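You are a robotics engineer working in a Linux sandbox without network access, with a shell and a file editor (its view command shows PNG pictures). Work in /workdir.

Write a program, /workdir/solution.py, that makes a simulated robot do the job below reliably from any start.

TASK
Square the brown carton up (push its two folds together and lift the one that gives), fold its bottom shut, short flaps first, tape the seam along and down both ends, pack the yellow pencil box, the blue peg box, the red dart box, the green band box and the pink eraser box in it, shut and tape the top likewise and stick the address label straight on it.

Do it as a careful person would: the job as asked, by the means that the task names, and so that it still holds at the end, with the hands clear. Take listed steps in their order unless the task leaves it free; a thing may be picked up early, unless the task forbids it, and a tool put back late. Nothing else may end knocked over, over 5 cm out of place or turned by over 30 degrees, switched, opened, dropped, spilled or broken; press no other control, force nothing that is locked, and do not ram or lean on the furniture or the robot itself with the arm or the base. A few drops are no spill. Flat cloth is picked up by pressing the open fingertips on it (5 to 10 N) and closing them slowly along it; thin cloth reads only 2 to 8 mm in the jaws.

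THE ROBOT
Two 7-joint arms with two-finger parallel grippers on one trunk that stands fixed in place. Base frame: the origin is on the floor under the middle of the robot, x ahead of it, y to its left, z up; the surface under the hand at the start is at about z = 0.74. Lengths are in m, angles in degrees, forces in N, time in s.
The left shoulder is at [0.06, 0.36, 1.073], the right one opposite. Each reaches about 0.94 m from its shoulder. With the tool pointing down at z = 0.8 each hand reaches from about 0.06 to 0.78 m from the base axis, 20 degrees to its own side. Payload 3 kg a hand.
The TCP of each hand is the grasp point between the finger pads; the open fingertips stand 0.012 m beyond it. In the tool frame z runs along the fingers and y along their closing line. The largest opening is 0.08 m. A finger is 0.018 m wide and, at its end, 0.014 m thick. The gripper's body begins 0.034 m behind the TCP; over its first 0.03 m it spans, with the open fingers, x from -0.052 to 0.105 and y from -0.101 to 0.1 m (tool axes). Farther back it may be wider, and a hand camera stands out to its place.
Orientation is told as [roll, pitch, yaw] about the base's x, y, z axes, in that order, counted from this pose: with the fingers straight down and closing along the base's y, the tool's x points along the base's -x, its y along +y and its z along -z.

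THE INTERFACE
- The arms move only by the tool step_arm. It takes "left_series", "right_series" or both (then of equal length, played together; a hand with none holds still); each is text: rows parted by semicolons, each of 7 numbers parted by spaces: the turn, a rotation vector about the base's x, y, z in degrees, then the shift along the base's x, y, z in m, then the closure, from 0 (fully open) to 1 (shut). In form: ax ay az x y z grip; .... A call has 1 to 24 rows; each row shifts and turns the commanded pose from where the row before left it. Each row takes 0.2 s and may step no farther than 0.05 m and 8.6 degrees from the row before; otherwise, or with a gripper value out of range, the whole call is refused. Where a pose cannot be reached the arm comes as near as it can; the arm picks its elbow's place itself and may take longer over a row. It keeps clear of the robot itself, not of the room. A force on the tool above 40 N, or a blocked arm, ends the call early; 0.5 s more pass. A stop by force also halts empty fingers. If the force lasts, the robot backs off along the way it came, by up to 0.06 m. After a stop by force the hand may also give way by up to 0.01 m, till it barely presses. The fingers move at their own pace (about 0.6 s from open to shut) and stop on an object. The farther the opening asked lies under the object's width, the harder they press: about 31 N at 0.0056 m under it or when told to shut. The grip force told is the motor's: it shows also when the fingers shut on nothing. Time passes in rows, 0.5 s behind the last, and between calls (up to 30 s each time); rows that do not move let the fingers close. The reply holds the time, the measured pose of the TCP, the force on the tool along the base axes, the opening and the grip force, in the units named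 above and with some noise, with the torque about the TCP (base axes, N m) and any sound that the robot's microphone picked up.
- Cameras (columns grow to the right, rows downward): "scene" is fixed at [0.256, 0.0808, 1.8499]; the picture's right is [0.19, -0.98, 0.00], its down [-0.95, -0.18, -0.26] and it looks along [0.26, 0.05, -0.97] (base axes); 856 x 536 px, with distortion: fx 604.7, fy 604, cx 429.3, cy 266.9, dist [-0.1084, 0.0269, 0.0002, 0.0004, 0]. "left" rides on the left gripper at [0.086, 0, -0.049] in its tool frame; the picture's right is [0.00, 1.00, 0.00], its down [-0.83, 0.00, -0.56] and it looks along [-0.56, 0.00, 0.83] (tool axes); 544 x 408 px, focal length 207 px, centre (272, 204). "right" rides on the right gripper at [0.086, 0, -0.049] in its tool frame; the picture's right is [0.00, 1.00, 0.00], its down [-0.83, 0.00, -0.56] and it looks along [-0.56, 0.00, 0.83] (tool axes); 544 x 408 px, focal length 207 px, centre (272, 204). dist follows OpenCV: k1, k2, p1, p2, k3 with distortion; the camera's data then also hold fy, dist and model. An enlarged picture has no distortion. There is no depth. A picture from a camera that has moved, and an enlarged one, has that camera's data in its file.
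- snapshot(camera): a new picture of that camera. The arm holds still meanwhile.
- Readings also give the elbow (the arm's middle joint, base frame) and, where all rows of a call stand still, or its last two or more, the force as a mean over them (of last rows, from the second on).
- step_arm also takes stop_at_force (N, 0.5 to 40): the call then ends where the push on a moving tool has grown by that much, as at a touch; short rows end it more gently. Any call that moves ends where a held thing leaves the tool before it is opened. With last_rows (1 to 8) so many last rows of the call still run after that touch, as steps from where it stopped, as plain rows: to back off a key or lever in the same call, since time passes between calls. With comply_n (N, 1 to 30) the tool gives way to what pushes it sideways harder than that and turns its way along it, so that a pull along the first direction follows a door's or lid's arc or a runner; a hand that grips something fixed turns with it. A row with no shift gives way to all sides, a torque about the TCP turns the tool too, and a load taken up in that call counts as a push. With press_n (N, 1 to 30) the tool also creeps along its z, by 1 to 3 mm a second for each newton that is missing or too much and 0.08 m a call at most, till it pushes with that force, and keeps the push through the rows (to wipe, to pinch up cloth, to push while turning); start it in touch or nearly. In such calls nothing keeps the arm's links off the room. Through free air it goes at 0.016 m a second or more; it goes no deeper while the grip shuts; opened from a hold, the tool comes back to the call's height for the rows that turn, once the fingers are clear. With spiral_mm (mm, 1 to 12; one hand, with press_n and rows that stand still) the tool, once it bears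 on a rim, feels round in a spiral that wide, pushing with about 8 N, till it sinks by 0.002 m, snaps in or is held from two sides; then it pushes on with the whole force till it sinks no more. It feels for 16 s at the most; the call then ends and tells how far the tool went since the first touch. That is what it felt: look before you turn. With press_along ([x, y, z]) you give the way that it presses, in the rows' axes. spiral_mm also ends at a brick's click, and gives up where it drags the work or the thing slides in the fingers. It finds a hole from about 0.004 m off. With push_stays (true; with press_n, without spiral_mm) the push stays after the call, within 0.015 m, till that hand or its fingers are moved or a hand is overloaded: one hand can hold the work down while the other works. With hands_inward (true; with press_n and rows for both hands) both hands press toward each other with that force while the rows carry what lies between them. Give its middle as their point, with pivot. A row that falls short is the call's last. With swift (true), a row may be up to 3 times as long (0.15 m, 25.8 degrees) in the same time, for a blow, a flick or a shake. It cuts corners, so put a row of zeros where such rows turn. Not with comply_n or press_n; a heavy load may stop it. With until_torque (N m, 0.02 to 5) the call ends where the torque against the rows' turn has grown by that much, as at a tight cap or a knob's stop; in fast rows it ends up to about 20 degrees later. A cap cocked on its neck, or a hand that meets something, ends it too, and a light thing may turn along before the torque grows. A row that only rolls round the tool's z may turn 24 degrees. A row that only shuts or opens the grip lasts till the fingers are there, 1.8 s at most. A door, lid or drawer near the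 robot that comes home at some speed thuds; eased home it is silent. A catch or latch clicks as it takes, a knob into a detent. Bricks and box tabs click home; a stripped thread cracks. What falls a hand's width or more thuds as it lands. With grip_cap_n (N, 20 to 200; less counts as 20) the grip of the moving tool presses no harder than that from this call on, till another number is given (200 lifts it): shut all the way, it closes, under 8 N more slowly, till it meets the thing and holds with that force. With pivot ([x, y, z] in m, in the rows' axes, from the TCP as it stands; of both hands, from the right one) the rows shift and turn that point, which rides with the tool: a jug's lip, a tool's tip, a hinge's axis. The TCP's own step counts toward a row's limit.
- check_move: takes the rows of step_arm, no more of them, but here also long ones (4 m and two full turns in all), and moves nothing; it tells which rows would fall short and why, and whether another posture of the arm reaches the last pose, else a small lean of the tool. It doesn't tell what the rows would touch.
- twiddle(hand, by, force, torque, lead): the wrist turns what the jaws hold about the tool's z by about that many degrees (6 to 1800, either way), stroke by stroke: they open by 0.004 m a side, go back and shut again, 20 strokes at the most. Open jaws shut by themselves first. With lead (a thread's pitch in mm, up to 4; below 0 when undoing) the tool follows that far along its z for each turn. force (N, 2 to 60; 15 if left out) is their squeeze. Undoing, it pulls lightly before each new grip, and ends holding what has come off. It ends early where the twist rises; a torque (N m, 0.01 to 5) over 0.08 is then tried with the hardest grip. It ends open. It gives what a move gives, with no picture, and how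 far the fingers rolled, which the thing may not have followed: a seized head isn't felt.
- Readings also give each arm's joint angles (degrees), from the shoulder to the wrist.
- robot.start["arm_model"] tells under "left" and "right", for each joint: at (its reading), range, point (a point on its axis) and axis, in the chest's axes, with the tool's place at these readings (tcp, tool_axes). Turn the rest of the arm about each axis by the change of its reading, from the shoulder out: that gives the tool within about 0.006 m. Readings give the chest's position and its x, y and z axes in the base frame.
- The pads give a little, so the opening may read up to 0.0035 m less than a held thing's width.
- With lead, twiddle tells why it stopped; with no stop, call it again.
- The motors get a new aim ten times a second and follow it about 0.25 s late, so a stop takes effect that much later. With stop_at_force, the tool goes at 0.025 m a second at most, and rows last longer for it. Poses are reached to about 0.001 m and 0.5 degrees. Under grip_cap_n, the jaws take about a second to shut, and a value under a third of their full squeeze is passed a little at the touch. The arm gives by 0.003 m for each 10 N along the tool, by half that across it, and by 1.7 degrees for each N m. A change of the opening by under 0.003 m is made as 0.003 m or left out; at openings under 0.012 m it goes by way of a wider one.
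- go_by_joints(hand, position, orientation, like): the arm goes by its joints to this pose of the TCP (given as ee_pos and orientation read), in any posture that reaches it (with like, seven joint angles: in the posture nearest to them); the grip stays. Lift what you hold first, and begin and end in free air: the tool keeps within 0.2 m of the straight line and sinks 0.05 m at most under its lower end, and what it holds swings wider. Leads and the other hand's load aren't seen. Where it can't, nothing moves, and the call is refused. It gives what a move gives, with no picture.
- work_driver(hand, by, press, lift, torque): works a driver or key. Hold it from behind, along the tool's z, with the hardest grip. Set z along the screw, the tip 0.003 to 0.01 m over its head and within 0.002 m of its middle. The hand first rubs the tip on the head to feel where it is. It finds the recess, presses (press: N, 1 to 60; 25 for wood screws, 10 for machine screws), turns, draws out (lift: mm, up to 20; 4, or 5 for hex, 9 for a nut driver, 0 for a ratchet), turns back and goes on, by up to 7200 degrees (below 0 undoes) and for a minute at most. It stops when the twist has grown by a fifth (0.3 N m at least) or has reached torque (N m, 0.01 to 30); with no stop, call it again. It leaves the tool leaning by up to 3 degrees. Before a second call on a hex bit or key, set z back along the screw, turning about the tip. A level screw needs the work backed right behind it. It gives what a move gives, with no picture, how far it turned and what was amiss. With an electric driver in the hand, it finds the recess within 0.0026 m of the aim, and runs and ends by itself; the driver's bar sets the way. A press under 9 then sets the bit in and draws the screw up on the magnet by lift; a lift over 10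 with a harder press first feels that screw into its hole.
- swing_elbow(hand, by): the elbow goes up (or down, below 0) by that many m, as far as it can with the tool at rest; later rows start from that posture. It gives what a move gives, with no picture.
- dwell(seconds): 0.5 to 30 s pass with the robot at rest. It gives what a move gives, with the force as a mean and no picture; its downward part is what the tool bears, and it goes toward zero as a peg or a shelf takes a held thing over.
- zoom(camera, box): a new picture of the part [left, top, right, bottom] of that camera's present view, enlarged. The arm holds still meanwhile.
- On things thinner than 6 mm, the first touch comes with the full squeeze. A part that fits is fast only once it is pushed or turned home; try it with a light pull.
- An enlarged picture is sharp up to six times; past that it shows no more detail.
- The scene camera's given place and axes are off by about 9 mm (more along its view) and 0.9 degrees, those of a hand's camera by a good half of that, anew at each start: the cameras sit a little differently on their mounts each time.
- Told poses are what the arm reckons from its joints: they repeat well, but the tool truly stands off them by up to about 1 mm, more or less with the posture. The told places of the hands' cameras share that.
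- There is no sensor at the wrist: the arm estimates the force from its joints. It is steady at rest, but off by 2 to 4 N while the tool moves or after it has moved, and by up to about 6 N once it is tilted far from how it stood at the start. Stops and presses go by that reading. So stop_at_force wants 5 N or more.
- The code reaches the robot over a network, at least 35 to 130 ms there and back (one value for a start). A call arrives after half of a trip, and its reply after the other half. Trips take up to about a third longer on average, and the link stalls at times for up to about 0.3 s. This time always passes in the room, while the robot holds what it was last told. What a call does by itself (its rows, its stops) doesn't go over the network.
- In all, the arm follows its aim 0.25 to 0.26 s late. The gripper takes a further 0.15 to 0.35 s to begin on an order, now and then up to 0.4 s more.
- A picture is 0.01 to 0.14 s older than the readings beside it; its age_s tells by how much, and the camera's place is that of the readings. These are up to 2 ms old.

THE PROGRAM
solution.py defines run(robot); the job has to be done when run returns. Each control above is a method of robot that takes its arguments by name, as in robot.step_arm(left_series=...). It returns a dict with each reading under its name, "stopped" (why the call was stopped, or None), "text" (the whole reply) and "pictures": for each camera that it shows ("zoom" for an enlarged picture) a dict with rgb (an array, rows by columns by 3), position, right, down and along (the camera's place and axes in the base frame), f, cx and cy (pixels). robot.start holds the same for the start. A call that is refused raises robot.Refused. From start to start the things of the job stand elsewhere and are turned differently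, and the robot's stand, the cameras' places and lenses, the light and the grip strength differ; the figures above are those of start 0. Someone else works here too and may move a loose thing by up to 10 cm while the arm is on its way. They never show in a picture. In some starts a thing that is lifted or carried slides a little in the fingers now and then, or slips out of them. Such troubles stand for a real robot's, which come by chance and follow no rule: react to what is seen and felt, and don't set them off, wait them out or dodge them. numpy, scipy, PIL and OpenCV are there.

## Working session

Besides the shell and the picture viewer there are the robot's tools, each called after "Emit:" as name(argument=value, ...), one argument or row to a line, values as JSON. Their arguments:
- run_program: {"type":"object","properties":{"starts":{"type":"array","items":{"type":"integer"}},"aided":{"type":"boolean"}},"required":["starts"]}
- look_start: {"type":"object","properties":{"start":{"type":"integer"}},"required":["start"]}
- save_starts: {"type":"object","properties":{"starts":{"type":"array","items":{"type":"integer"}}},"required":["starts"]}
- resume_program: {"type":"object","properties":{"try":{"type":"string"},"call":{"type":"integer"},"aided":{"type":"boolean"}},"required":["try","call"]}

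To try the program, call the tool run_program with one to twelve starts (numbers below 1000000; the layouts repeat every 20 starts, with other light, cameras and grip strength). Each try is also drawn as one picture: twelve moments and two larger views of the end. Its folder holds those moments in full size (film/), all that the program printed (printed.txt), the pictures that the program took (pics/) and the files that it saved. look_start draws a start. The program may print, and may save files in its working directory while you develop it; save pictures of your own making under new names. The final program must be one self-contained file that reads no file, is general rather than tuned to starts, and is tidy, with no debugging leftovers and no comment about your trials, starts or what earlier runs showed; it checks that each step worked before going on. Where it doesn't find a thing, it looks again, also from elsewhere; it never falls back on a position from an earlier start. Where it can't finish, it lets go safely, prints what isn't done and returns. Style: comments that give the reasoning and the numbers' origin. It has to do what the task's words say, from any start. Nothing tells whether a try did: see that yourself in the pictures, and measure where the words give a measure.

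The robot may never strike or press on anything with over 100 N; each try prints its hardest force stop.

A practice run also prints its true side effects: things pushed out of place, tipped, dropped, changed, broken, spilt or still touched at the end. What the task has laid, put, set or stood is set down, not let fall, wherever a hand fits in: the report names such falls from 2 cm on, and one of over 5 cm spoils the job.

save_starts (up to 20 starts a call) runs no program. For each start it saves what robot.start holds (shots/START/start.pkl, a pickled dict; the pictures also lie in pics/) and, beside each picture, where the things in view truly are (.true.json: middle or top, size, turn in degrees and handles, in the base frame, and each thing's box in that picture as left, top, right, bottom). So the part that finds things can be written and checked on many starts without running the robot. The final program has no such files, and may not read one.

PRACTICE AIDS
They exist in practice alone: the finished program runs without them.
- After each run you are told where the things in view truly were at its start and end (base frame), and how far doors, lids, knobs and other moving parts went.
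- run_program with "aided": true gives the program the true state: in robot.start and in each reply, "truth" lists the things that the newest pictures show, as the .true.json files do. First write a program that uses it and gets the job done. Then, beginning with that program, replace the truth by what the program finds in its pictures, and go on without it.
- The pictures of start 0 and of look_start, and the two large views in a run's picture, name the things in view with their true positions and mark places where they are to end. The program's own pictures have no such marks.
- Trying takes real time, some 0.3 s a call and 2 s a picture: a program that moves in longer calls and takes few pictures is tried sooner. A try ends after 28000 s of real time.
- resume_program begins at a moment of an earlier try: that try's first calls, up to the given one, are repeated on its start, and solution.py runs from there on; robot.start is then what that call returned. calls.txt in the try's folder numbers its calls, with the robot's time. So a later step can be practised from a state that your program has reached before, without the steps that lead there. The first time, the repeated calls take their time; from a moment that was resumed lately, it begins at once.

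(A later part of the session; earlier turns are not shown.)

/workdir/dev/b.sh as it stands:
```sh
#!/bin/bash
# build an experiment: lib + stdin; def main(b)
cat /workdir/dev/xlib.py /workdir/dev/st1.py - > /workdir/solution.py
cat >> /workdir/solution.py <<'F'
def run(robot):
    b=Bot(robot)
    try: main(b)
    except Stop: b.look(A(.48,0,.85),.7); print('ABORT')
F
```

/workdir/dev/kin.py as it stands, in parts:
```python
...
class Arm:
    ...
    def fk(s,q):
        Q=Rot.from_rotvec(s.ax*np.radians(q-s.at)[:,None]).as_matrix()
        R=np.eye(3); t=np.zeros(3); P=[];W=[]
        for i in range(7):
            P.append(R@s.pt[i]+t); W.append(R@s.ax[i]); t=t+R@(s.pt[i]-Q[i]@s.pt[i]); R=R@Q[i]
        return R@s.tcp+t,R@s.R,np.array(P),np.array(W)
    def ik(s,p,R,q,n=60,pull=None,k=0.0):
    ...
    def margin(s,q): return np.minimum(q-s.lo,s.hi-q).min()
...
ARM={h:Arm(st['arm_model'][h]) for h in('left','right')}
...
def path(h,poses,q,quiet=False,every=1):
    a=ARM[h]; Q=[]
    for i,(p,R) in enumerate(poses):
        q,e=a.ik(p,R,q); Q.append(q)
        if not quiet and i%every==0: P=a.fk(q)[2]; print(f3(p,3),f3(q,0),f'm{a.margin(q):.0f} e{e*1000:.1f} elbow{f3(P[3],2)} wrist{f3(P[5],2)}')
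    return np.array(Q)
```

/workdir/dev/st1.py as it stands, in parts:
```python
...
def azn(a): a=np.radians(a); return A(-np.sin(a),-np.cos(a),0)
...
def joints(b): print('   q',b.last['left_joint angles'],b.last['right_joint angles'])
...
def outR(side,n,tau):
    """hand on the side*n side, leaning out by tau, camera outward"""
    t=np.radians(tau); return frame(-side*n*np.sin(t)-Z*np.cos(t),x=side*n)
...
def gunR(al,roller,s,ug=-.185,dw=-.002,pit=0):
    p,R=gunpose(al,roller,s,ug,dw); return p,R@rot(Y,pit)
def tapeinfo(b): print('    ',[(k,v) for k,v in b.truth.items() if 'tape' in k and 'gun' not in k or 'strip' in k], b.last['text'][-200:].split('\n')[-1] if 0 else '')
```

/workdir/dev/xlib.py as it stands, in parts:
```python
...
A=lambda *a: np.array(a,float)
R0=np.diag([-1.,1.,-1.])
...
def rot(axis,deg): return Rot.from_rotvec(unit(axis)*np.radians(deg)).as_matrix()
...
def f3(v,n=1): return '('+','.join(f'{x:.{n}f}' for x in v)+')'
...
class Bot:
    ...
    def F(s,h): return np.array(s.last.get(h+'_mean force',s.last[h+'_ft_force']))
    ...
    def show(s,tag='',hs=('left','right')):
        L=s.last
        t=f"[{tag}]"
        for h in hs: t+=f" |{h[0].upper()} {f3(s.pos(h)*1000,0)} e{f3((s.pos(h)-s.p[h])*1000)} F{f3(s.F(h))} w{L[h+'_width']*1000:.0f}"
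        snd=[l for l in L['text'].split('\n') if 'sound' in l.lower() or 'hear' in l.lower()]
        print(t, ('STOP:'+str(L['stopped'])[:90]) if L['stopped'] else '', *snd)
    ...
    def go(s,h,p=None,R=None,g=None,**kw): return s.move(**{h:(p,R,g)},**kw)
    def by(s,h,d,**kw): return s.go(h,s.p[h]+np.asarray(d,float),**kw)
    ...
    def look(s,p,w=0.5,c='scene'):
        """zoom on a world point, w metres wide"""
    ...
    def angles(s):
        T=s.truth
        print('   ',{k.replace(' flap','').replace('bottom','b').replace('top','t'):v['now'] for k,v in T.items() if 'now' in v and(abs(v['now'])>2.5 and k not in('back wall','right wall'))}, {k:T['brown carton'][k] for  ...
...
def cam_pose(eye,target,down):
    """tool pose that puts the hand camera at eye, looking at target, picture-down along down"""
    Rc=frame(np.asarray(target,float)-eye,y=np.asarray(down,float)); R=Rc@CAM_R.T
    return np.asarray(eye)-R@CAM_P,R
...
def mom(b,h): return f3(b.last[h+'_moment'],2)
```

View /workdir/pics/m.png

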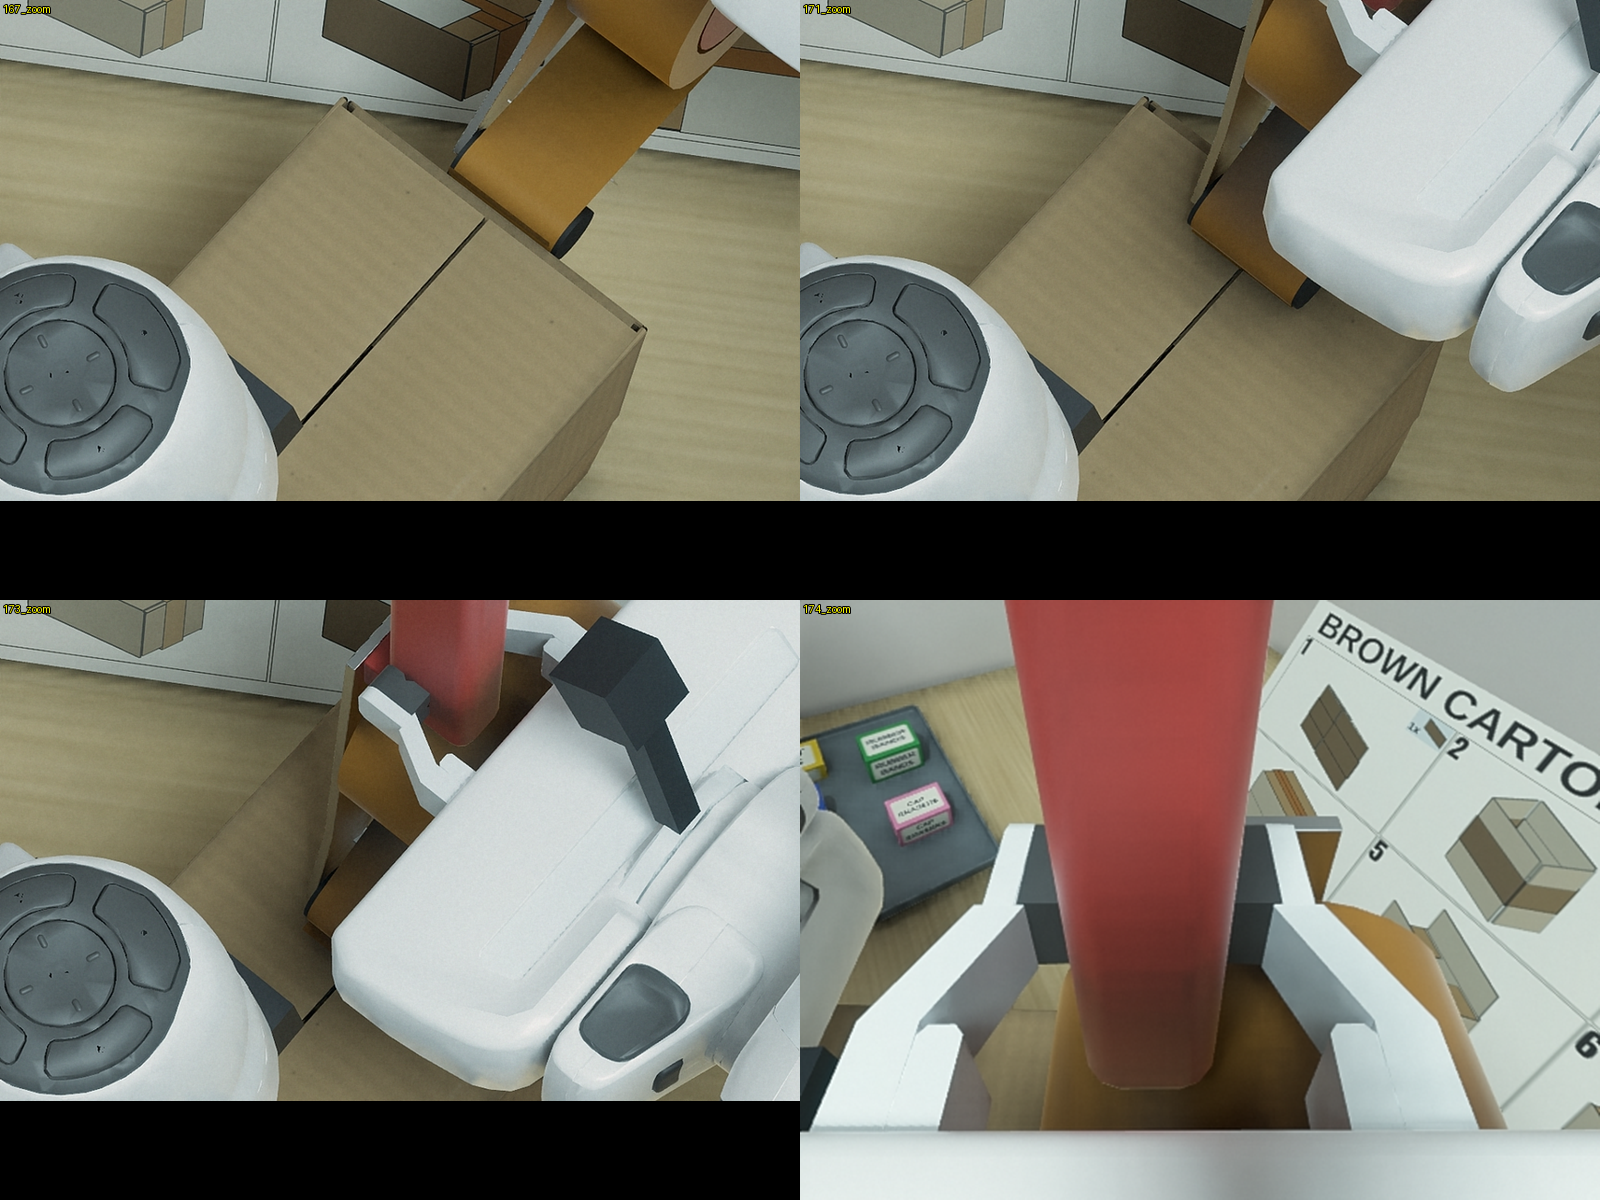

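```bash
cd /workdir; dev/b.sh <<'E'
def main(b):
    c=A(.4988,-.0317,.9045); s=A(-.848,.5299,0); n=np.cross(Z,s); h='right'
    def to(al,ds,dz,look=False,**k):
        b.go(h,*gunR(al,c+s*ds+Z*dz,s),step=.01,turn=5,**k); b.show((al,ds,dz),[h]); print('      M',mom(b,h),'L',f3(b.F('left')))
        if look: b.look(c,.4,'left'); b.angles(); tapeinfo(b)
    b.p[h],b.R[h]=gunR(85,c-s*.03+Z*.012,s); b.g[h]=1
    to(95,0.0,.012); b.by('left',Z*.03+s*.02); b.look(c,.4); b.angles(); b.by('left',-n*.15+Z*.03); b.show()
    b.go('left',*cam_pose(c-n*.2+Z*.17,c,Z)); b.look(c,.4,'left'); joints(b)
    to(80,.05,.012,1); to(50,.09,.012,1); to(35,.1035,.011,1); joints(b)
    R=outR(-1,n,20); p=c-s*.04-n*.02-R@A(.009,0,.012)
    b.go('left',p+Z*.05,R); b.go('left',p-Z*.005,step=.01); b.show('hold')
    to(30,.109,.007); to(30,.110,0); to(30,.109,-.025); to(30,.109,-.05); joints(b); b.look(c,.4); b.angles()
    to(45,.109,-.05); to(60,.112,-.05); to(60,.14,-.05); b.look(c,.4); to(60,.15,.03);  b.by('left',Z*.1-n*.1);b.look(c,.4); b.angles()
E
```

```text
(no output)
```

Emit:
resume_program(
  try="033_start8",
  call=143,
  aided=true,
)

```text
start 8: the program ran to its end; ended at 204 s after 19 calls; force stops 1, the hardest at 40 N; side effects: kit carton front bottom is still touched; kit gun is still touched; picture: runs/034_start8/film.png
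truly, at the start (base frame, m): brown carton middle [0.478, 0.02, 0.742], turned -90.0 degrees; yellow pencil box middle [0.41, 0.441, 0.754], turned 4.0 degrees; brown carton inside top [0.438, 0.02, 0.813], turned -90.0 degrees; blue peg box middle [0.413, 0.356, 0.76], turned 4.0 degrees; red dart box middle [0.422, 0.272, 0.755], turned 4.0 degrees; green band box middle [0.521, 0.415, 0.761], turned 4.0 degrees; pink eraser box middle [0.528, 0.315, 0.757], turned 4.0 degrees; address label middle [0.522, -0.485, 0.815], turned -90.0 degrees; brown carton back top flap middle [0.559, -0.12, 0.751], turned to 0.0 degrees (shut 90.0, open 0.0); brown carton front top flap middle [0.559, 0.02, 0.742], turned to 0.0 degrees (shut 90.0, open 0.0); brown carton left top flap middle [0.555, 0.05, 0.748], turned to 0.0 degrees (shut 90.0, open 0.0); brown carton back wall middle [0.478, -0.12, 0.751], turned to 178.0 degrees (shut 90.0, open 0.0); brown carton left wall middle [0.478, 0.05, 0.748], turned to 2.0 degrees (shut 90.0, open 0.0); carton leaflet middle [0.788, -0.055, 0.873], turned -90.0 degrees; brown carton back bottom flap middle [0.397, -0.12, 0.751], turned to 0.0 degrees (shut 90.0, open 0.0); brown carton front bottom flap middle [0.397, 0.02, 0.742], turned to 0.0 degrees (shut 90.0, open 0.0)
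truly, at the end (base frame, m): brown carton middle [0.537, 0.022, 0.856], turned 146.0 degrees; yellow pencil box middle [0.41, 0.441, 0.754], turned 4.0 degrees; blue peg box middle [0.413, 0.356, 0.76], turned 4.0 degrees; red dart box middle [0.422, 0.272, 0.755], turned 4.0 degrees; green band box middle [0.521, 0.415, 0.761], turned 4.0 degrees; pink eraser box middle [0.528, 0.315, 0.757], turned 4.0 degrees; address label middle [0.522, -0.485, 0.815], turned -90.0 degrees; brown carton left bottom flap middle [0.552, -0.075, 0.898], turned to 90.0 degrees (shut 90.0, open 0.0); brown carton front bottom flap middle [0.517, -0.008, 0.902], turned to 90.3 degrees (shut 90.0, open 0.0); red tape gun middle [0.415, 0.001, 1.053], turned -60.0 degrees; brown carton back bottom flap middle [0.477, -0.068, 0.902], turned to 90.3 degrees (shut 90.0, open 0.0); brown carton left wall middle [0.582, -0.095, 0.856], turned to 90.0 degrees (shut 90.0, open 0.0); brown carton right bottom flap middle [0.442, -0.001, 0.898], turned to 90.0 degrees (shut 90.0, open 0.0); brown carton back wall middle [0.457, -0.098, 0.856], turned to 90.0 degrees (shut 90.0, open 0.0); brown carton right wall middle [0.412, 0.018, 0.856], turned to 90.0 degrees (shut 90.0, open 0.0); brown carton back top flap middle [0.459, -0.095, 0.775], turned to 5.0 degrees (shut 90.0, open 0.0)
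truly, parts that move: brown carton back top flap turns from 90 (shut) to 0 (open) degrees: 0 at the start, 0 to 5 on the way, 5 at the end; brown carton front top flap turns from 90 (shut) to 0 (open) degrees: 0 at the start, -1.5 to 0 on the way, -1.5 at the end; brown carton left top flap turns from 90 (shut) to 0 (open) degrees: 0 at the start, 0 to 0 on the way, 0 at the end; brown carton back wall turns from 90 (shut) to 0 (open) degrees: 178 at the start, 89.9 to 178 on the way, 90 at the end; brown carton left wall turns from 90 (shut) to 0 (open) degrees: 2 at the start, 2 to 90 on the way, 90 at the end; brown carton back bottom flap turns from 90 (shut) to 0 (open) degrees: 0 at the start, 0 to 90.4 on the way, 90.3 at the end; brown carton front bottom flap turns from 90 (shut) to 0 (open) degrees: 0 at the start, 0 to 90.3 on the way, 90.3 at the end; brown carton right bottom flap turns from 90 (shut) to 0 (open) degrees: 90 at the start, 90 to 90 on the way, 90 at the end
[(95, 0.0, 0.012)] |R (542,-57,1100) e(-0.3,-0.5,1.8) F(1.7,2.9,1.9) w22  heard: rip
      M (0.82,0.16,0.20) L (2.5,-1.0,10.0)
    {'right b': 90.0, 'front b': 90.3, 'back b': 90.3, 'left b': 90.0} {'centre': [0.537, 0.029, 0.856], 'yaw': 148.0, 'tilt': 90}
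[] |L (499,145,973) e(-0.1,0.1,-3.9) F(0.3,-0.9,-0.1) w0 |R (542,-57,1099) e(0.0,-0.2,1.6) F(1.7,2.7,1.9) w22 
   q [11.4, 7.5, 16.6, 113.7, 15.1, 60.8, -101.6] [1.5, -7.7, 22.3, 143.5, 137.9, 56.4, 36.2]
[(80, 0.05, 0.012)] |R (459,-5,1107) e(0.3,-0.8,2.3) F(3.2,1.7,2.1) w22  heard: rip, rip
      M (0.70,-0.19,0.26) L (0.0,-0.4,-1.3)
    {'front b': 90.3, 'right b': 90.0, 'left b': 90.0, 'back b': 90.3, 'left wall': 90.0} {'centre': [0.537, 0.03, 0.856], 'yaw': 148.0, 'tilt': 90}
     [] 
[(50, 0.09, 0.012)] |R (399,33,1097) e(54.4,-34.2,17.2) F(-0.6,0.9,9.2) w22 
      M (0.34,-0.63,0.14) L (1.0,-0.3,-0.9)
    {'front b': 90.3, 'right b': 90.0, 'left b': 90.0, 'back b': 90.3, 'left wall': 90.0} {'centre': [0.537, 0.03, 0.856], 'yaw': 148.0, 'tilt': 90}
     [] 
[(35, 0.1035, 0.011)] |R (394,36,1095) e(94.0,-59.0,45.3) F(-1.5,3.7,12.4) w22 
      M (0.34,-0.69,0.08) L (0.5,0.0,-0.6)
    {'front b': 90.3, 'right b': 90.0, 'left b': 90.0, 'back b': 90.3, 'left wall': 90.0} {'centre': [0.538, 0.031, 0.856], 'yaw': 148.0, 'tilt': 90}
     [] 
   q [11.4, 7.4, 16.6, 113.7, 15.1, 60.9, -101.7] [32.1, -18.0, 15.2, 153.5, 163.3, 48.4, -12.8]
[hold] |L (542,-39,918) e(1.0,0.7,3.7) F(-1.2,-0.2,13.9) w0 |R (390,32,1086) e(90.0,-63.2,36.9) F(-9.4,-3.6,-0.1) w22 
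[(30, 0.109, 0.007)] |R (389,32,1085) e(103.4,-71.3,51.9) F(-4.2,-8.3,8.9) w22 
      M (-0.47,0.26,-0.35) L (-0.8,0.9,16.7)
[(30, 0.11, 0)] |R (388,34,1083) e(103.2,-69.7,57.0) F(-5.8,-7.3,19.0) w22 
      M (-0.88,-0.29,-0.33) L (-0.5,-0.5,17.5)
[stop] |L (542,-40,919) e(0.0,0.0,0.0) F(3.8,0.6,1.2) w0 |R (389,36,1073) e(0.0,0.0,0.0) F(1.3,0.0,2.2) w24 STOP:stopped in row 3 (right hand): the force on the tool passed its limit at 40 N (the reading
ABORT
```

```bash
cd /workdir; python3 dev/mont.py last 2 800 -6:; cat runs/034*/calls.txt | tail -20
```

```text
/workdir/runs/034_start8 6 (1600, 1800)
143 183.1 s zoom
144 184.1 s step_arm
145 185.6 s step_arm
146 185.6 s snapshot
147 185.7 s zoom
148 187.8 s step_arm
149 190.7 s step_arm
150 190.8 s zoom
151 193.3 s step_arm
152 193.4 s zoom
153 195.5 s step_arm
154 195.6 s zoom
155 196.5 s step_arm
156 196.6 s zoom
157 197.9 s step_arm
158 201.4 s step_arm
159 202.4 s step_arm
160 203.1 s step_arm
161 204.3 s step_arm
162 204.3 s zoom
```

View /workdir/pics/m.png

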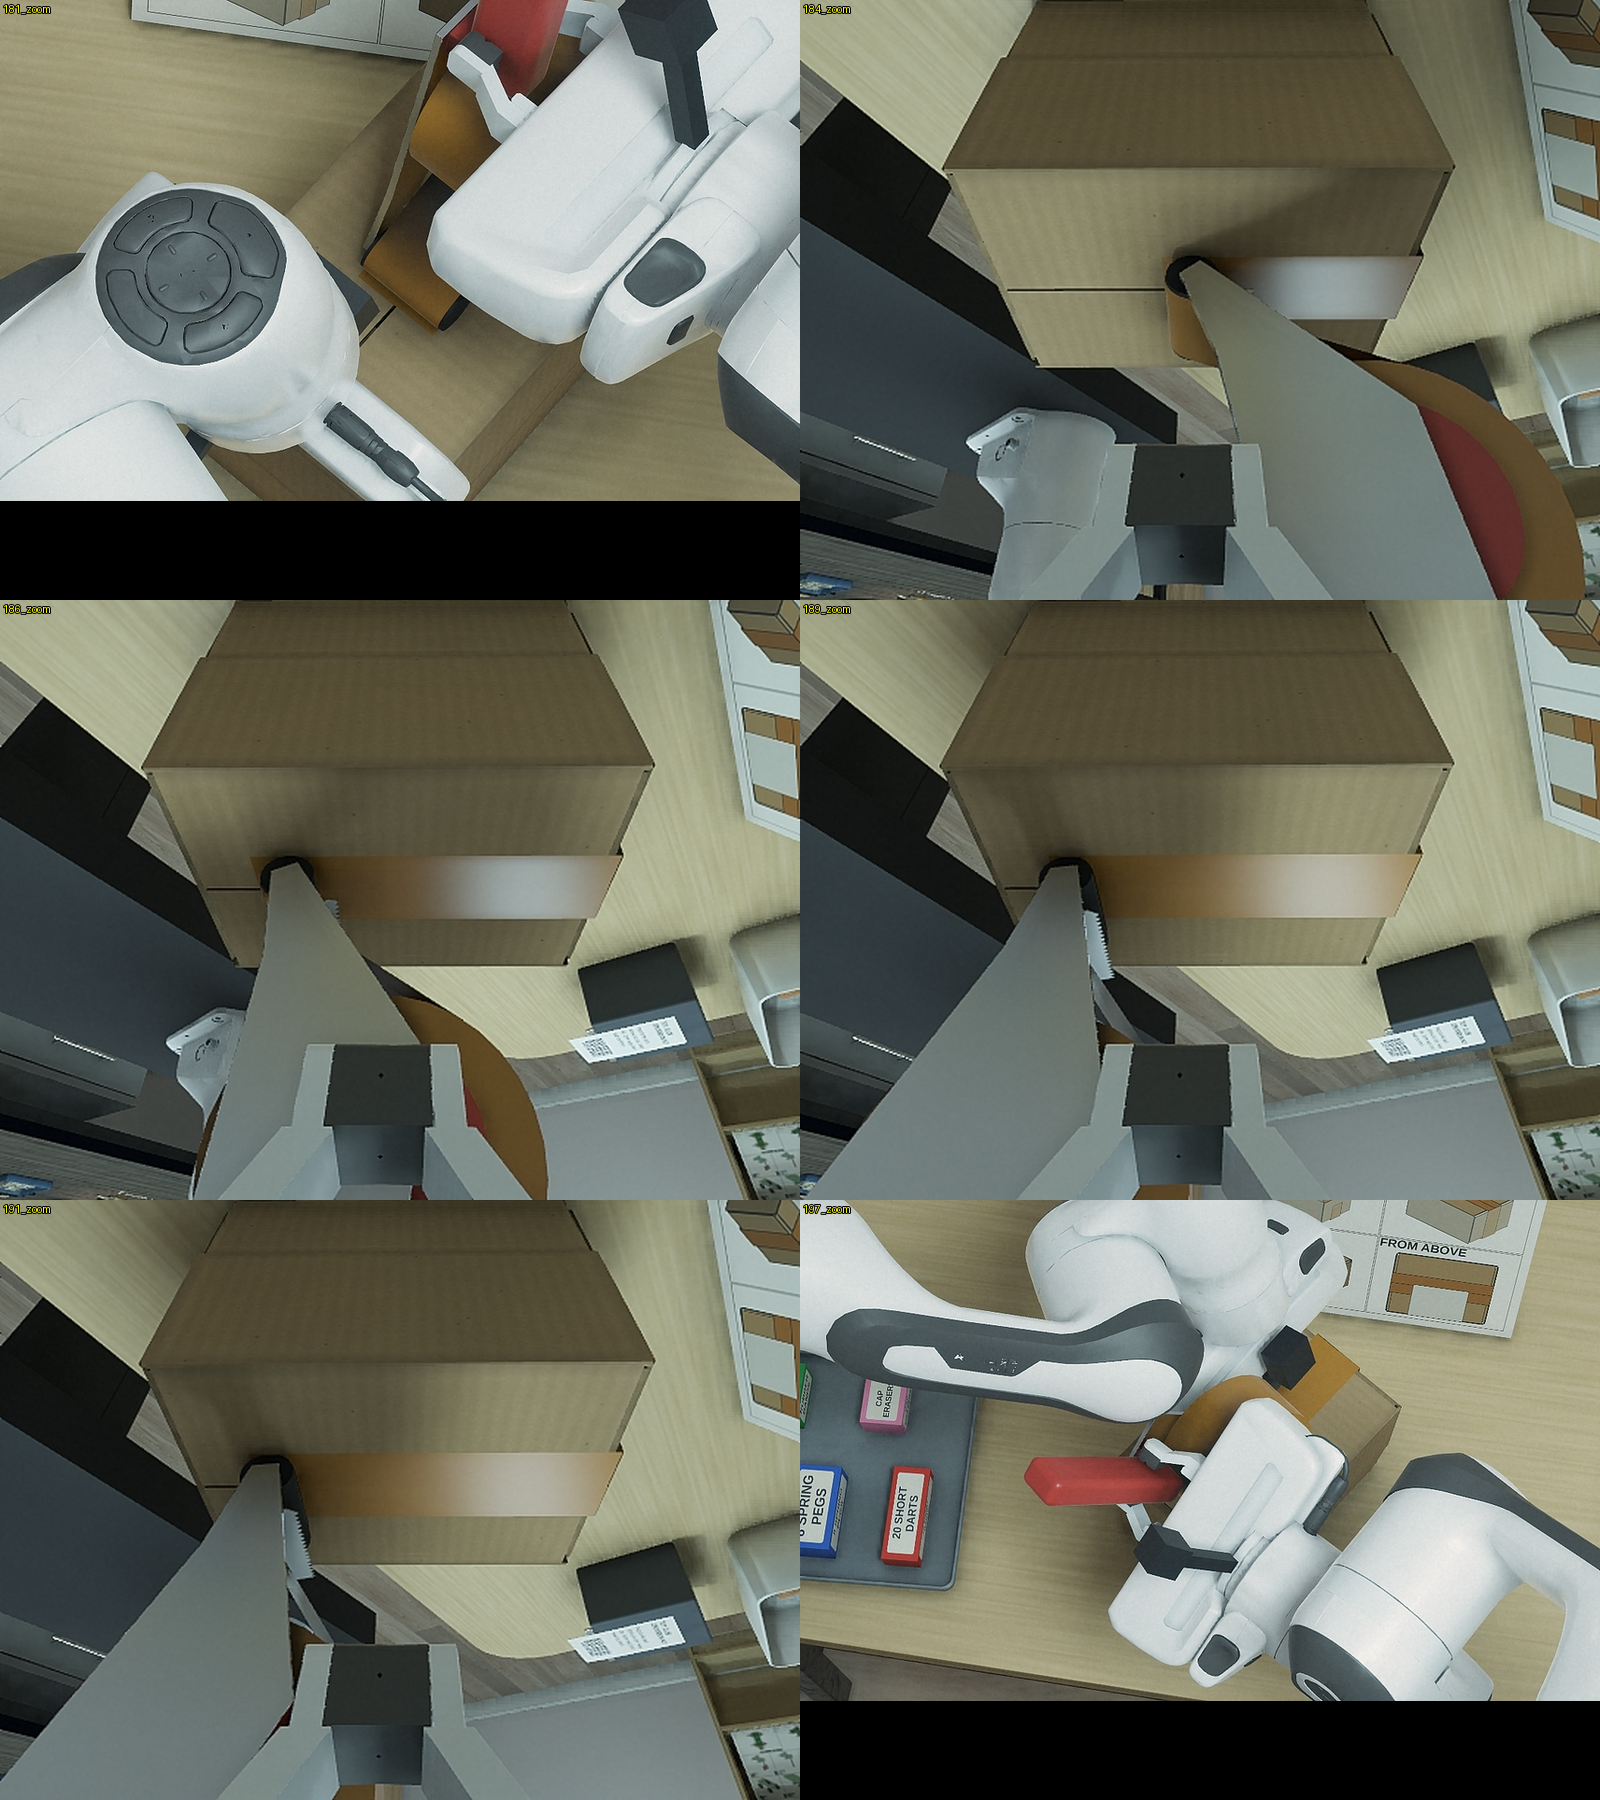

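```bash
cd /workdir
cat dev/lay.py; python3 - <<'E'
import json,glob,numpy as np
for s in range(20):
    T={}
    for f in glob.glob(f'/workdir/shots/{s}/pics/*.true.json'):
        for t in json.load(open(f))['things']: T[t['name']]=t
    def g(k):
        if k not in T: return '      -           '
        t=T[k]; return f"{t['centre'][0]:.3f},{t['centre'][1]:+.3f},{t['yaw']:+4.0f} "
    c=T.get('brown carton'); m=''
    if c:
        y=np.radians(c['yaw']); p=np.array(c['centre'][:2])+.07*np.array([np.cos(y),np.sin(y)]); m=f"{p[0]:.3f},{p[1]:+.3f},{c['yaw']:+4.0f} z{c['foot_top_z'][0]}"
    print(f'{s:2d} mid',m,'| tray',g('grey stock tray'),'| gun',g('red tape gun'),'| label',g('address label'),'| leaf',g('carton leaflet'), [k for k in T if not any(w in k for w in('carton','box','tray','gun','label'))])
E
```

```text
import json,numpy as np
def truth(s):
    seen={}
    for c in ['scene','left','right']:
        for t in json.load(open(f'/workdir/shots/{s}/pics/000_{c}.true.json'))['things']: seen[t['name'].replace('brown carton ','')]=t
    return seen
 0 mid 0.469,+0.120,-113 z0.74 | tray 0.501,+0.495, +28  | gun       -            | label 0.494,-0.353, -66  | leaf       -            []
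 1 mid 0.488,-0.012, -68 z0.74 | tray 0.588,+0.380, +99  | gun       -            | label 0.473,-0.536, -75  | leaf       -            []
 2 mid 0.552,+0.118,-102 z0.74 | tray 0.729,+0.471,-101  | gun 0.589,-0.155,  +2  | label 0.625,-0.361, -89  | leaf       -            []
 3 mid 0.425,+0.070, -99 z0.74 | tray 0.563,+0.430,-175  | gun       -            | label 0.478,-0.430, -89  | leaf       -            []
 4 mid 0.434,+0.027, -90 z0.74 | tray       -            | gun       -            | label 0.487,-0.437, -61  | leaf 0.810,+0.031, -83  []
 5 mid 0.428,-0.050, -90 z0.74 | tray       -            | gun       -            | label 0.472,-0.485, -90  | leaf       -            []
 6 mid 0.561,-0.074, -63 z0.74 | tray 0.603,+0.350,  -2  | gun 0.558,-0.328,  +8  | label 0.553,-0.514, -75  | leaf       -            []
 7 mid 0.462,+0.022, -80 z0.74 | tray 0.559,+0.416,+102  | gun       -            | label 0.543,-0.426, -89  | leaf 0.808,+0.023, -90  []
 8 mid 0.478,-0.050, -90 z0.74 | tray       -            | gun       -            | label 0.522,-0.485, -90  | leaf 0.788,-0.055, -90  []
 9 mid 0.488,-0.018, -64 z0.74 | tray 0.486,+0.352,-157  | gun       -            | label 0.535,-0.512, -82  | leaf       -            []
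10 mid 0.432,+0.053, -98 z0.74 | tray 0.562,+0.387,+178  | gun       -            | label 0.403,-0.458,-105  | leaf 0.728,-0.013, -88  []
11 mid 0.490,+0.011, -50 z0.74 | tray 0.552,+0.327,-102  | gun 0.493,-0.310,  -1  | label 0.484,-0.485, -77  | leaf 0.831,+0.004, -90  []
12 mid 0.552,-0.023, -64 z0.74 | tray 0.556,+0.351,+135  | gun       -            | label 0.492,-0.468,-101  | leaf       -            []
13 mid 0.508,-0.024,-107 z0.74 | tray 0.560,+0.372,-155  | gun 0.564,-0.296,  -8  | label 0.537,-0.500, -92  | leaf       -            []
14 mid 0.539,-0.032,-107 z0.74 | tray 0.546,+0.334, +51  | gun       -            | label 0.528,-0.517, -97  | leaf       -            []
15 mid 0.476,+0.042, -77 z0.74 | tray 0.574,+0.406, +25  | gun 0.516,-0.241,  -3  | label 0.496,-0.434, -89  | leaf 0.874,+0.053, -89  []
16 mid 0.562,-0.026, -77 z0.74 | tray 0.615,+0.343,  -9  | gun       -            | label 0.576,-0.446, -87  | leaf       -            []
17 mid  | tray 0.482,+0.347, -26  | gun 0.445,-0.305,  -9  | label 0.474,-0.514, -93  | leaf 0.827,+0.001,-105  []
18 mid 0.427,-0.067,-121 z0.74 | tray 0.401,+0.325,  +8  | gun 0.469,-0.300,  -1  | label 0.469,-0.471, -83  | leaf 0.790,+0.030, -89  []
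19 mid 0.556,+0.081, -73 z0.74 | tray       -            | gun       -            | label 0.613,-0.372, -88  | leaf 0.867,-0.045, -93  []
```

```bash
cd /workdir; cat > /tmp/s1.py <<'E'
import sys; sys.path.insert(0,'/workdir/dev')
from kin import *
exec(open('/workdir/dev/st1.py').read())
def tapepath(c,s,top,pit,a0=120,a2=35,a3=60):
    K=[(a0,-.1155,-.05),(a0,-.1155,0),(105,-.1035,.012),(90,-.06,.012),(90,0,.012),(70,.05,.012),(52,.08,.012),(a2,.1035,.012),(a2,.1155,-.05),(a3,.1155,-.05)]
    return [gunR(al,A(c[0],c[1],top+dz)+s*ds,s,ug=-.18,pit=pit) for al,ds,dz in K]
a=ARM['right']
pit=float(sys.argv[1])
for az in(0,20,45,60,75,90,105):
  for cx in(.44,.48,.52):
    row=[]
    for cy in(-.05,0,.05,.1):
        o=[]
        for top in(.9045,.838):
            n=azn(az); s=np.cross(n,Z); P=tapepath(A(cx,cy),s,top,pit); best=-1
            for q0 in([4,23,2,119,121,67,61],[-40,40,60,130,110,60,50],[40,0,-20,140,120,60,20]):
                q,e=a.ik(*P[0],q0,n=40); m=a.margin(q) if e<1e-3 else -1
                for p in P[1:]:
                    if m<=0: break
                    q,e=a.ik(*p,q,n=15); m=min(m,a.margin(q) if e<1e-3 else -1)
                best=max(best,m)
            o.append(int(best))
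        row.append('%3d/%3d'%tuple(o))
    print(pit,az,cx,' '.join(row),flush=True)
E
(python3 /tmp/s1.py 0 > /tmp/o0; python3 /tmp/s1.py 25 > /tmp/o1) & python3 /tmp/s1.py -25 > /tmp/o2; wait; paste /tmp/o0 /tmp/o1 /tmp/o2; python3 - <<'E'
import sys; sys.path.insert(0,'/workdir/dev')
from kin import *
exec(open('/workdir/dev/st1.py').read())
print(gunR(90,A(0,0,0),-X,pit=25)[1])
E
```

```text
0.0 0 0.44   0/  0   0/  0   4/  5  11/ 12	25.0 0 0.44   1/  5   6/ 10  11/ 16  19/ 23	-25.0 0 0.44  -1/ -1  -1/ -1  -1/ -1  -1/ -1
0.0 0 0.48   1/  1   1/  2   7/  9  15/ 16	25.0 0 0.48   7/ 11  11/ 15  17/ 20  23/ 27	-25.0 0 0.48  -1/  0  -1/ -1  -1/ -1  -1/ -1
0.0 0 0.52   1/  2   6/  7  12/ 13  19/ 21	25.0 0 0.52  13/ 17  17/ 20  22/ 25  28/ 30	-25.0 0 0.52   0/  0   3/  1  -1/ -1  -1/ -1
0.0 20 0.44  -1/  0  -1/  0  -1/ -1  -1/ -1	25.0 20 0.44   3/  6   9/ 13  12/ 21  15/ 24	-25.0 20 0.44   4/ -1   4/ -1   3/ -1   1/ -1
0.0 20 0.48  -1/  0  -1/  2  -1/  0  -1/ -1	25.0 20 0.48   7/ 11  12/ 17  20/ 24  21/ 29	-25.0 20 0.48   0/ -1   2/ -1   2/ -1   4/ -1
0.0 20 0.52   1/  3   0/  0  -1/  2  -1/  0	25.0 20 0.52  11/ 16  17/ 22  25/ 29  27/ 31	-25.0 20 0.52  -1/ -1  -1/ -1   1/ -1   2/ -1
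0.0 45 0.44  -1/ -1  -1/ -1  -1/ -1  -1/ -1	25.0 45 0.44   0/  0   0/  0   0/  0   1/  0	-25.0 45 0.44  19/  2  12/  2   6/  2   2/  2
0.0 45 0.48  -1/ -1  -1/ -1  -1/ -1  -1/ -1	25.0 45 0.48   2/  5   0/  2   0/  0   0/  1	-25.0 45 0.48  17/  1  13/  2   4/  2   2/  1
0.0 45 0.52  -1/ -1  -1/ -1  -1/ -1  -1/ -1	25.0 45 0.52   0/ 10   0/  6   0/  3   0/  1	-25.0 45 0.52   4/  3   3/  4   0/  4   2/  0
0.0 60 0.44  -1/ -1  -1/ -1  -1/ -1  -1/ -1	25.0 60 0.44   0/  2   1/  1   0/  1   1/  1	-25.0 60 0.44   0/  1  -1/ -1  -1/ -1  -1/ -1
0.0 60 0.48  -1/ -1  -1/ -1  -1/ -1  -1/ -1	25.0 60 0.48   0/  0   0/  1   1/  0   0/  0	-25.0 60 0.48   1/  3  -1/ -1  -1/ -1  -1/ -1
0.0 60 0.52  -1/ -1  -1/ -1  -1/ -1  -1/ -1	25.0 60 0.52   0/  0   0/  0   0/  1   1/  0	-25.0 60 0.52   2/  2  -1/  0  -1/ -1  -1/ -1
0.0 75 0.44  -1/ -1  -1/ -1  -1/ -1  -1/ -1	25.0 75 0.44   0/  1   0/  0   0/  0   0/  0	-25.0 75 0.44  -1/ -1  -1/ -1  -1/ -1  -1/ -1
0.0 75 0.48  -1/ -1  -1/ -1  -1/ -1  -1/ -1	25.0 75 0.48   2/  0   1/  0   0/  1   1/  0	-25.0 75 0.48  -1/ -1  -1/ -1  -1/ -1  -1/ -1
0.0 75 0.52  -1/ -1  -1/ -1  -1/ -1  -1/ -1	25.0 75 0.52   0/  0   1/  0   0/  0   0/  0	-25.0 75 0.52  -1/ -1  -1/ -1  -1/ -1  -1/ -1
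0.0 90 0.44  -1/ -1  -1/ -1  -1/ -1  -1/ -1	25.0 90 0.44  -1/  0   0/  1   0/  0   0/  0	-25.0 90 0.44  -1/ -1  -1/ -1  -1/ -1  -1/ -1
0.0 90 0.48  -1/ -1  -1/ -1  -1/ -1  -1/ -1	25.0 90 0.48   1/  0   1/  0   0/  1   0/  0	-25.0 90 0.48  -1/ -1  -1/ -1  -1/ -1  -1/ -1
0.0 90 0.52  -1/ -1  -1/ -1  -1/ -1  -1/ -1	25.0 90 0.52   0/  1   1/  0   1/  0   0/  1	-25.0 90 0.52  -1/ -1  -1/ -1  -1/ -1  -1/ -1
0.0 105 0.44  -1/ -1  -1/ -1  -1/ -1  -1/ -1	25.0 105 0.44  -1/  1   0/  0   0/  0   0/  0	-25.0 105 0.44  -1/ -1  -1/ -1  -1/ -1  -1/ -1
0.0 105 0.48  -1/ -1  -1/ -1  -1/ -1  -1/ -1	25.0 105 0.48   0/  0   0/  0   0/  0   0/ -1	-25.0 105 0.48  -1/ -1  -1/ -1  -1/ -1  -1/ -1
0.0 105 0.52  -1/ -1  -1/ -1  -1/ -1  -1/ -1	25.0 105 0.52   1/  0   0/  0   0/  0   0/ -1	-25.0 105 0.52  -1/ -1  -1/ -1  -1/ -1  -1/ -1
[[-0.      1.     -0.    ]
 [-0.4226  0.      0.9063]
 [ 0.9063  0.      0.4226]]
```

```bash
cd /workdir; python3 - <<'E'
import sys; sys.path.insert(0,'/workdir/dev')
from kin import *
for h in ARM:
    p,R,P,W=ARM[h].fk(np.zeros(7)); print(h,p,'\n',R); print(np.c_[P,W]); print(ARM[h].lo,ARM[h].hi)
st=pickle.load(open('/workdir/shots/3/start.pkl','rb')); print(st['chest position'],st['chest axes']); a=Arm(st['arm_model']['right']); print(a.fk(np.zeros(7))[2])
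E
```

```text
left [-0.0281  0.36    1.98  ] 
 [[ 1.     -0.0001 -0.    ]
 [ 0.0001  1.      0.0001]
 [ 0.     -0.0001  1.    ]]
[[ 0.06    0.36    1.073   0.      0.     -1.    ]
 [ 0.06    0.36    1.073   0.      1.      0.    ]
 [ 0.06    0.36    1.389   0.0001 -0.     -1.    ]
 [ 0.1424  0.36    1.389   0.0001  1.     -0.    ]
 [ 0.0599  0.36    1.773   0.     -0.0001 -1.    ]
 [ 0.0599  0.36    1.773  -0.      1.     -0.0001]
 [-0.0282  0.36    1.88    0.     -0.0001 -1.    ]]
[-164.  -99. -164.    6. -164.  -33. -209.] [164.  99. 164. 174. 164. 179. 119.]
right [-0.028 -0.36   1.98 ] 
 [[ 1.      0.     -0.0001]
 [-0.      1.     -0.    ]
 [ 0.0001  0.      1.    ]]
[[ 0.06   -0.36    1.073   0.      0.      1.    ]
 [ 0.06   -0.36    1.073  -0.      1.      0.    ]
 [ 0.06   -0.36    1.389   0.     -0.      1.    ]
 [ 0.1425 -0.36    1.389   0.      1.      0.    ]
 [ 0.06   -0.36    1.7731 -0.      0.0001  1.    ]
 [ 0.06   -0.36    1.7731  0.      1.     -0.    ]
 [-0.028  -0.36    1.88   -0.0001 -0.      1.    ]]
[-164.  -99. -164.    6. -164.  -33. -209.] [164.  99. 164. 174. 164. 179. 119.]
[-0.0001, -0.0003, 1.073] [[1.0, 0.0004, 0.0], [-0.0004, 1.0, 0.0], [0.0, 0.0, 1.0]]
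[[ 0.06   -0.36    1.073 ]
 [ 0.06   -0.36    1.073 ]
 [ 0.06   -0.36    1.389 ]
 [ 0.1425 -0.36    1.389 ]
 [ 0.06   -0.36    1.7729]
 [ 0.06   -0.36    1.7729]
 [-0.028  -0.36    1.8799]]
```

```bash
cd /workdir; cat >> dev/kin.py <<'E'
LO=A(-164,-99,-164,6,-164,-33,-209); HI=A(164,99,164,174,164,179,119)
def _Rz(a): c,s=np.cos(a),np.sin(a); o=np.zeros_like(a); return np.stack([np.stack([c,-s,o],-1),np.stack([s,c,o],-1),np.stack([o,o,o+1],-1)],-2)
def _Ry(a): c,s=np.cos(a),np.sin(a); o=np.zeros_like(a); return np.stack([np.stack([c,o,s],-1),np.stack([o,o+1,o],-1),np.stack([-s,o,c],-1)],-2)
def allik(h,p,R,dq=1.0):
    """all postures (rows, degrees) inside the joint ranges, sampled in q7"""
    sg=1 if h=='right' else -1; S=A(.06,-.36*sg,1.073)
    q7=np.radians(np.arange(-209,119.01,dq)); R6=R@_Rz(-sg*q7); v=p-S-R6@A(-.088,0,.207)
    E=A(.0825,0,.316); F=A(-.0825,0,.384); lE,lF=np.linalg.norm(E),np.linalg.norm(F)
    cs=((v*v).sum(1)-lE**2-lF**2)/(2*lE*lF); ok=np.abs(cs)<1; q7,R6,v,cs=q7[ok],R6[ok],v[ok],cs[ok]
    q4=np.arccos(cs)+np.arctan2(.0825,.316)+np.arctan2(.0825,.384)
    a=_Ry(-q4)@E+F; b=np.einsum('nji,nj->ni',R6,v); sn=-b[:,1]/a[:,0]; ok=np.abs(sn)<1; q7,R6,q4,a,b,sn=q7[ok],R6[ok],q4[ok],a[ok],b[ok],sn[ok]; out=[]
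    for q5 in(np.arcsin(sn),np.pi-np.arcsin(sn)):
        q6=np.arctan2(a[:,0]*np.cos(q5),a[:,2])-np.arctan2(b[:,0],b[:,2])
        M=R6@(_Ry(q4)@_Rz(q5)@_Ry(q6)).transpose(0,2,1)
        for k in(1,-1):
            q2=k*np.arccos(np.clip(M[:,2,2],-1,1)); q1=np.arctan2(k*M[:,1,2],k*M[:,0,2]); q3=np.arctan2(k*M[:,2,1],-k*M[:,2,0])
            Q=np.degrees(np.c_[sg*q1,q2,sg*q3,q4,sg*q5,q6,q7]); Q[:,:6]=(Q[:,:6]+180)%360-180; out.append(Q)
    Q=np.concatenate(out); return Q[margins(Q)>0]
def margins(Q): return np.minimum(Q-LO,HI-Q).min(-1)
def dpath(h,poses,jump=25,dq=2.):
    """best continuous posture path (largest least margin); shoulder compared by elbow direction"""
    L=[allik(h,*p,dq) for p in poses]
    if any(len(q)==0 for q in L): return -1,None
    val=margins(L[0]); back=[]
    for a,b in zip(L,L[1:]):
        d=np.abs(a[:,None]-b[None]).max(-1); sc=np.where(d<jump,val[:,None]-d*1e-3,-9); i=sc.argmax(0); back.append(i); val=np.minimum(sc.max(0),margins(b))
    i=val.argmax(); m=val[i]; Q=[L[-1][i]]
    for b,l in zip(back[::-1],L[-2::-1]): i=b[i]; Q.append(l[i])
    return m,np.array(Q[::-1])
E
cat > /tmp/s1.py <<'E'
import sys; sys.path.insert(0,'/workdir/dev')
from kin import *
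exec(open('/workdir/dev/st1.py').read())
def tapepath(c,s,top,pit,flip=0,a0=120,a2=37,a3=60):
    K=np.array([(a0,-.1155,-.05),(a0,-.1155,0),(105,-.1035,.012),(90,-.06,.012),(90,0,.012),(70,.05,.012),(52,.08,.012),(a2,.1035,.012),(a2,.1155,-.05),(a3,.1155,-.05)])
    K=np.array([np.interp(np.arange(0,9.01,.5),np.arange(10),k) for k in K.T]).T
    P=[gunR(al,A(c[0],c[1],top+dz)+s*ds,s,ug=-.18,pit=pit) for al,ds,dz in K]
    return [(p,R@rot(Z,180*flip)) for p,R in P]
if __name__=='__main__':
  q=allik('left',A(.5,0,1),R0)[5]; print(q,ARM['left'].fk(q)[0])
  for az in(0,15,30,45,60,75,90,105):
   for cx in(.44,.52):
    row=[]
    for pit in(-25,0,25):
      for flip in(0,1):
        row.append('|')
        for cy in(-.05,.03,.1):
            n=azn(az); s=np.cross(n,Z); row.append('%3d'%min(dpath('right',tapepath(A(cx,cy),s,top,pit,flip),dq=3)[0] for top in(.9045,.838)))
    print('%3d'%az,cx,' '.join(row),flush=True)
E
time python3 /tmp/s1.py
```

```text
[112.916   65.087  -94.7936 114.1538  65.3166  84.0759  -1.    ] [0.4999 0.     0.9999]
  0 0.44 |  -1  -1  -1 |  -1  -1  -1 |   3  12  17 |  -9  -9  -9 |   0  11  23 |  -9   5   5
  0 0.52 |   0   0  -1 |  -9  -9  -1 |   7  20  27 |   2   7   5 |  13  20  29 |  10  10   9
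 15 0.44 |  -1  -1   1 |  -1  -1   3 |   1  -1  -1 |  -9  -9  -9 |   9  20  29 |  -9   8   8
 15 0.52 |  -1  -9  -1 |  -1  -1  -1 |  12   7   1 |  -9  -9  -9 |  15  26  35 |   5   6   7
 30 0.44 |   5  11  16 |  11  11  17 |  -1  -1  -1 |  -1  -1  -1 |  14  18  16 |   6   9   8
 30 0.52 |   1   5   8 |   2   8  12 |  -1  -1  -1 |  -9  -1  -1 |  22  26  23 |  10   7   7
 45 0.44 |  18  19  15 |  18  19  15 |  -1  -1  -1 |  -1  -1  -1 |  13  12  13 |  12  12  13
 45 0.52 |  15  19  21 |  16  19  21 |  -1  -1  -1 |  -1  -1  -1 |  16  13  11 |   9   9  10
 60 0.44 |  13   7   3 |  13  11  11 |  -1  -1  -1 |  -1  -1  -1 |  13  21  25 |  13  11   5
 60 0.52 |  17  11   8 |  17  11   8 |  -1  -1  -1 |  -1  -1  -1 |  13  17  21 |  13  14   8
 75 0.44 |   2  -1  -1 |   2  -1  -1 |  -1  -1   7 |  -1  -9  -9 |  10  16  22 |   3  -9  -9
 75 0.52 |   5   0  -1 |  11   0  -1 |  -1  -1   0 |  -1  -9  -9 |  22  27  33 |   8  -9  -9
 90 0.44 |  -1   0  11 |  -1  -9   2 |   2  12  19 |  -9  -9   2 |   5   9  16 |  -9  -9  -9
 90 0.52 |  -1  -1  -1 |  -1  -1  -1 |   2  17  26 |  -9  -9  -9 |  17  22  27 |  -9  -9  -9
105 0.44 |  -9   2  -1 |  -9  -9  -1 |   2  -9   9 |   2  -9  -9 |  -9   9  20 |  -9   0   0
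105 0.52 |   5  -1  -1 |  -9  -1  -1 |  14  17  -1 |  -9   5  -1 |  10  17  25 |  -9   0   0
real	0m16.941s
user	0m16.925s
sys	0m0.196s
```

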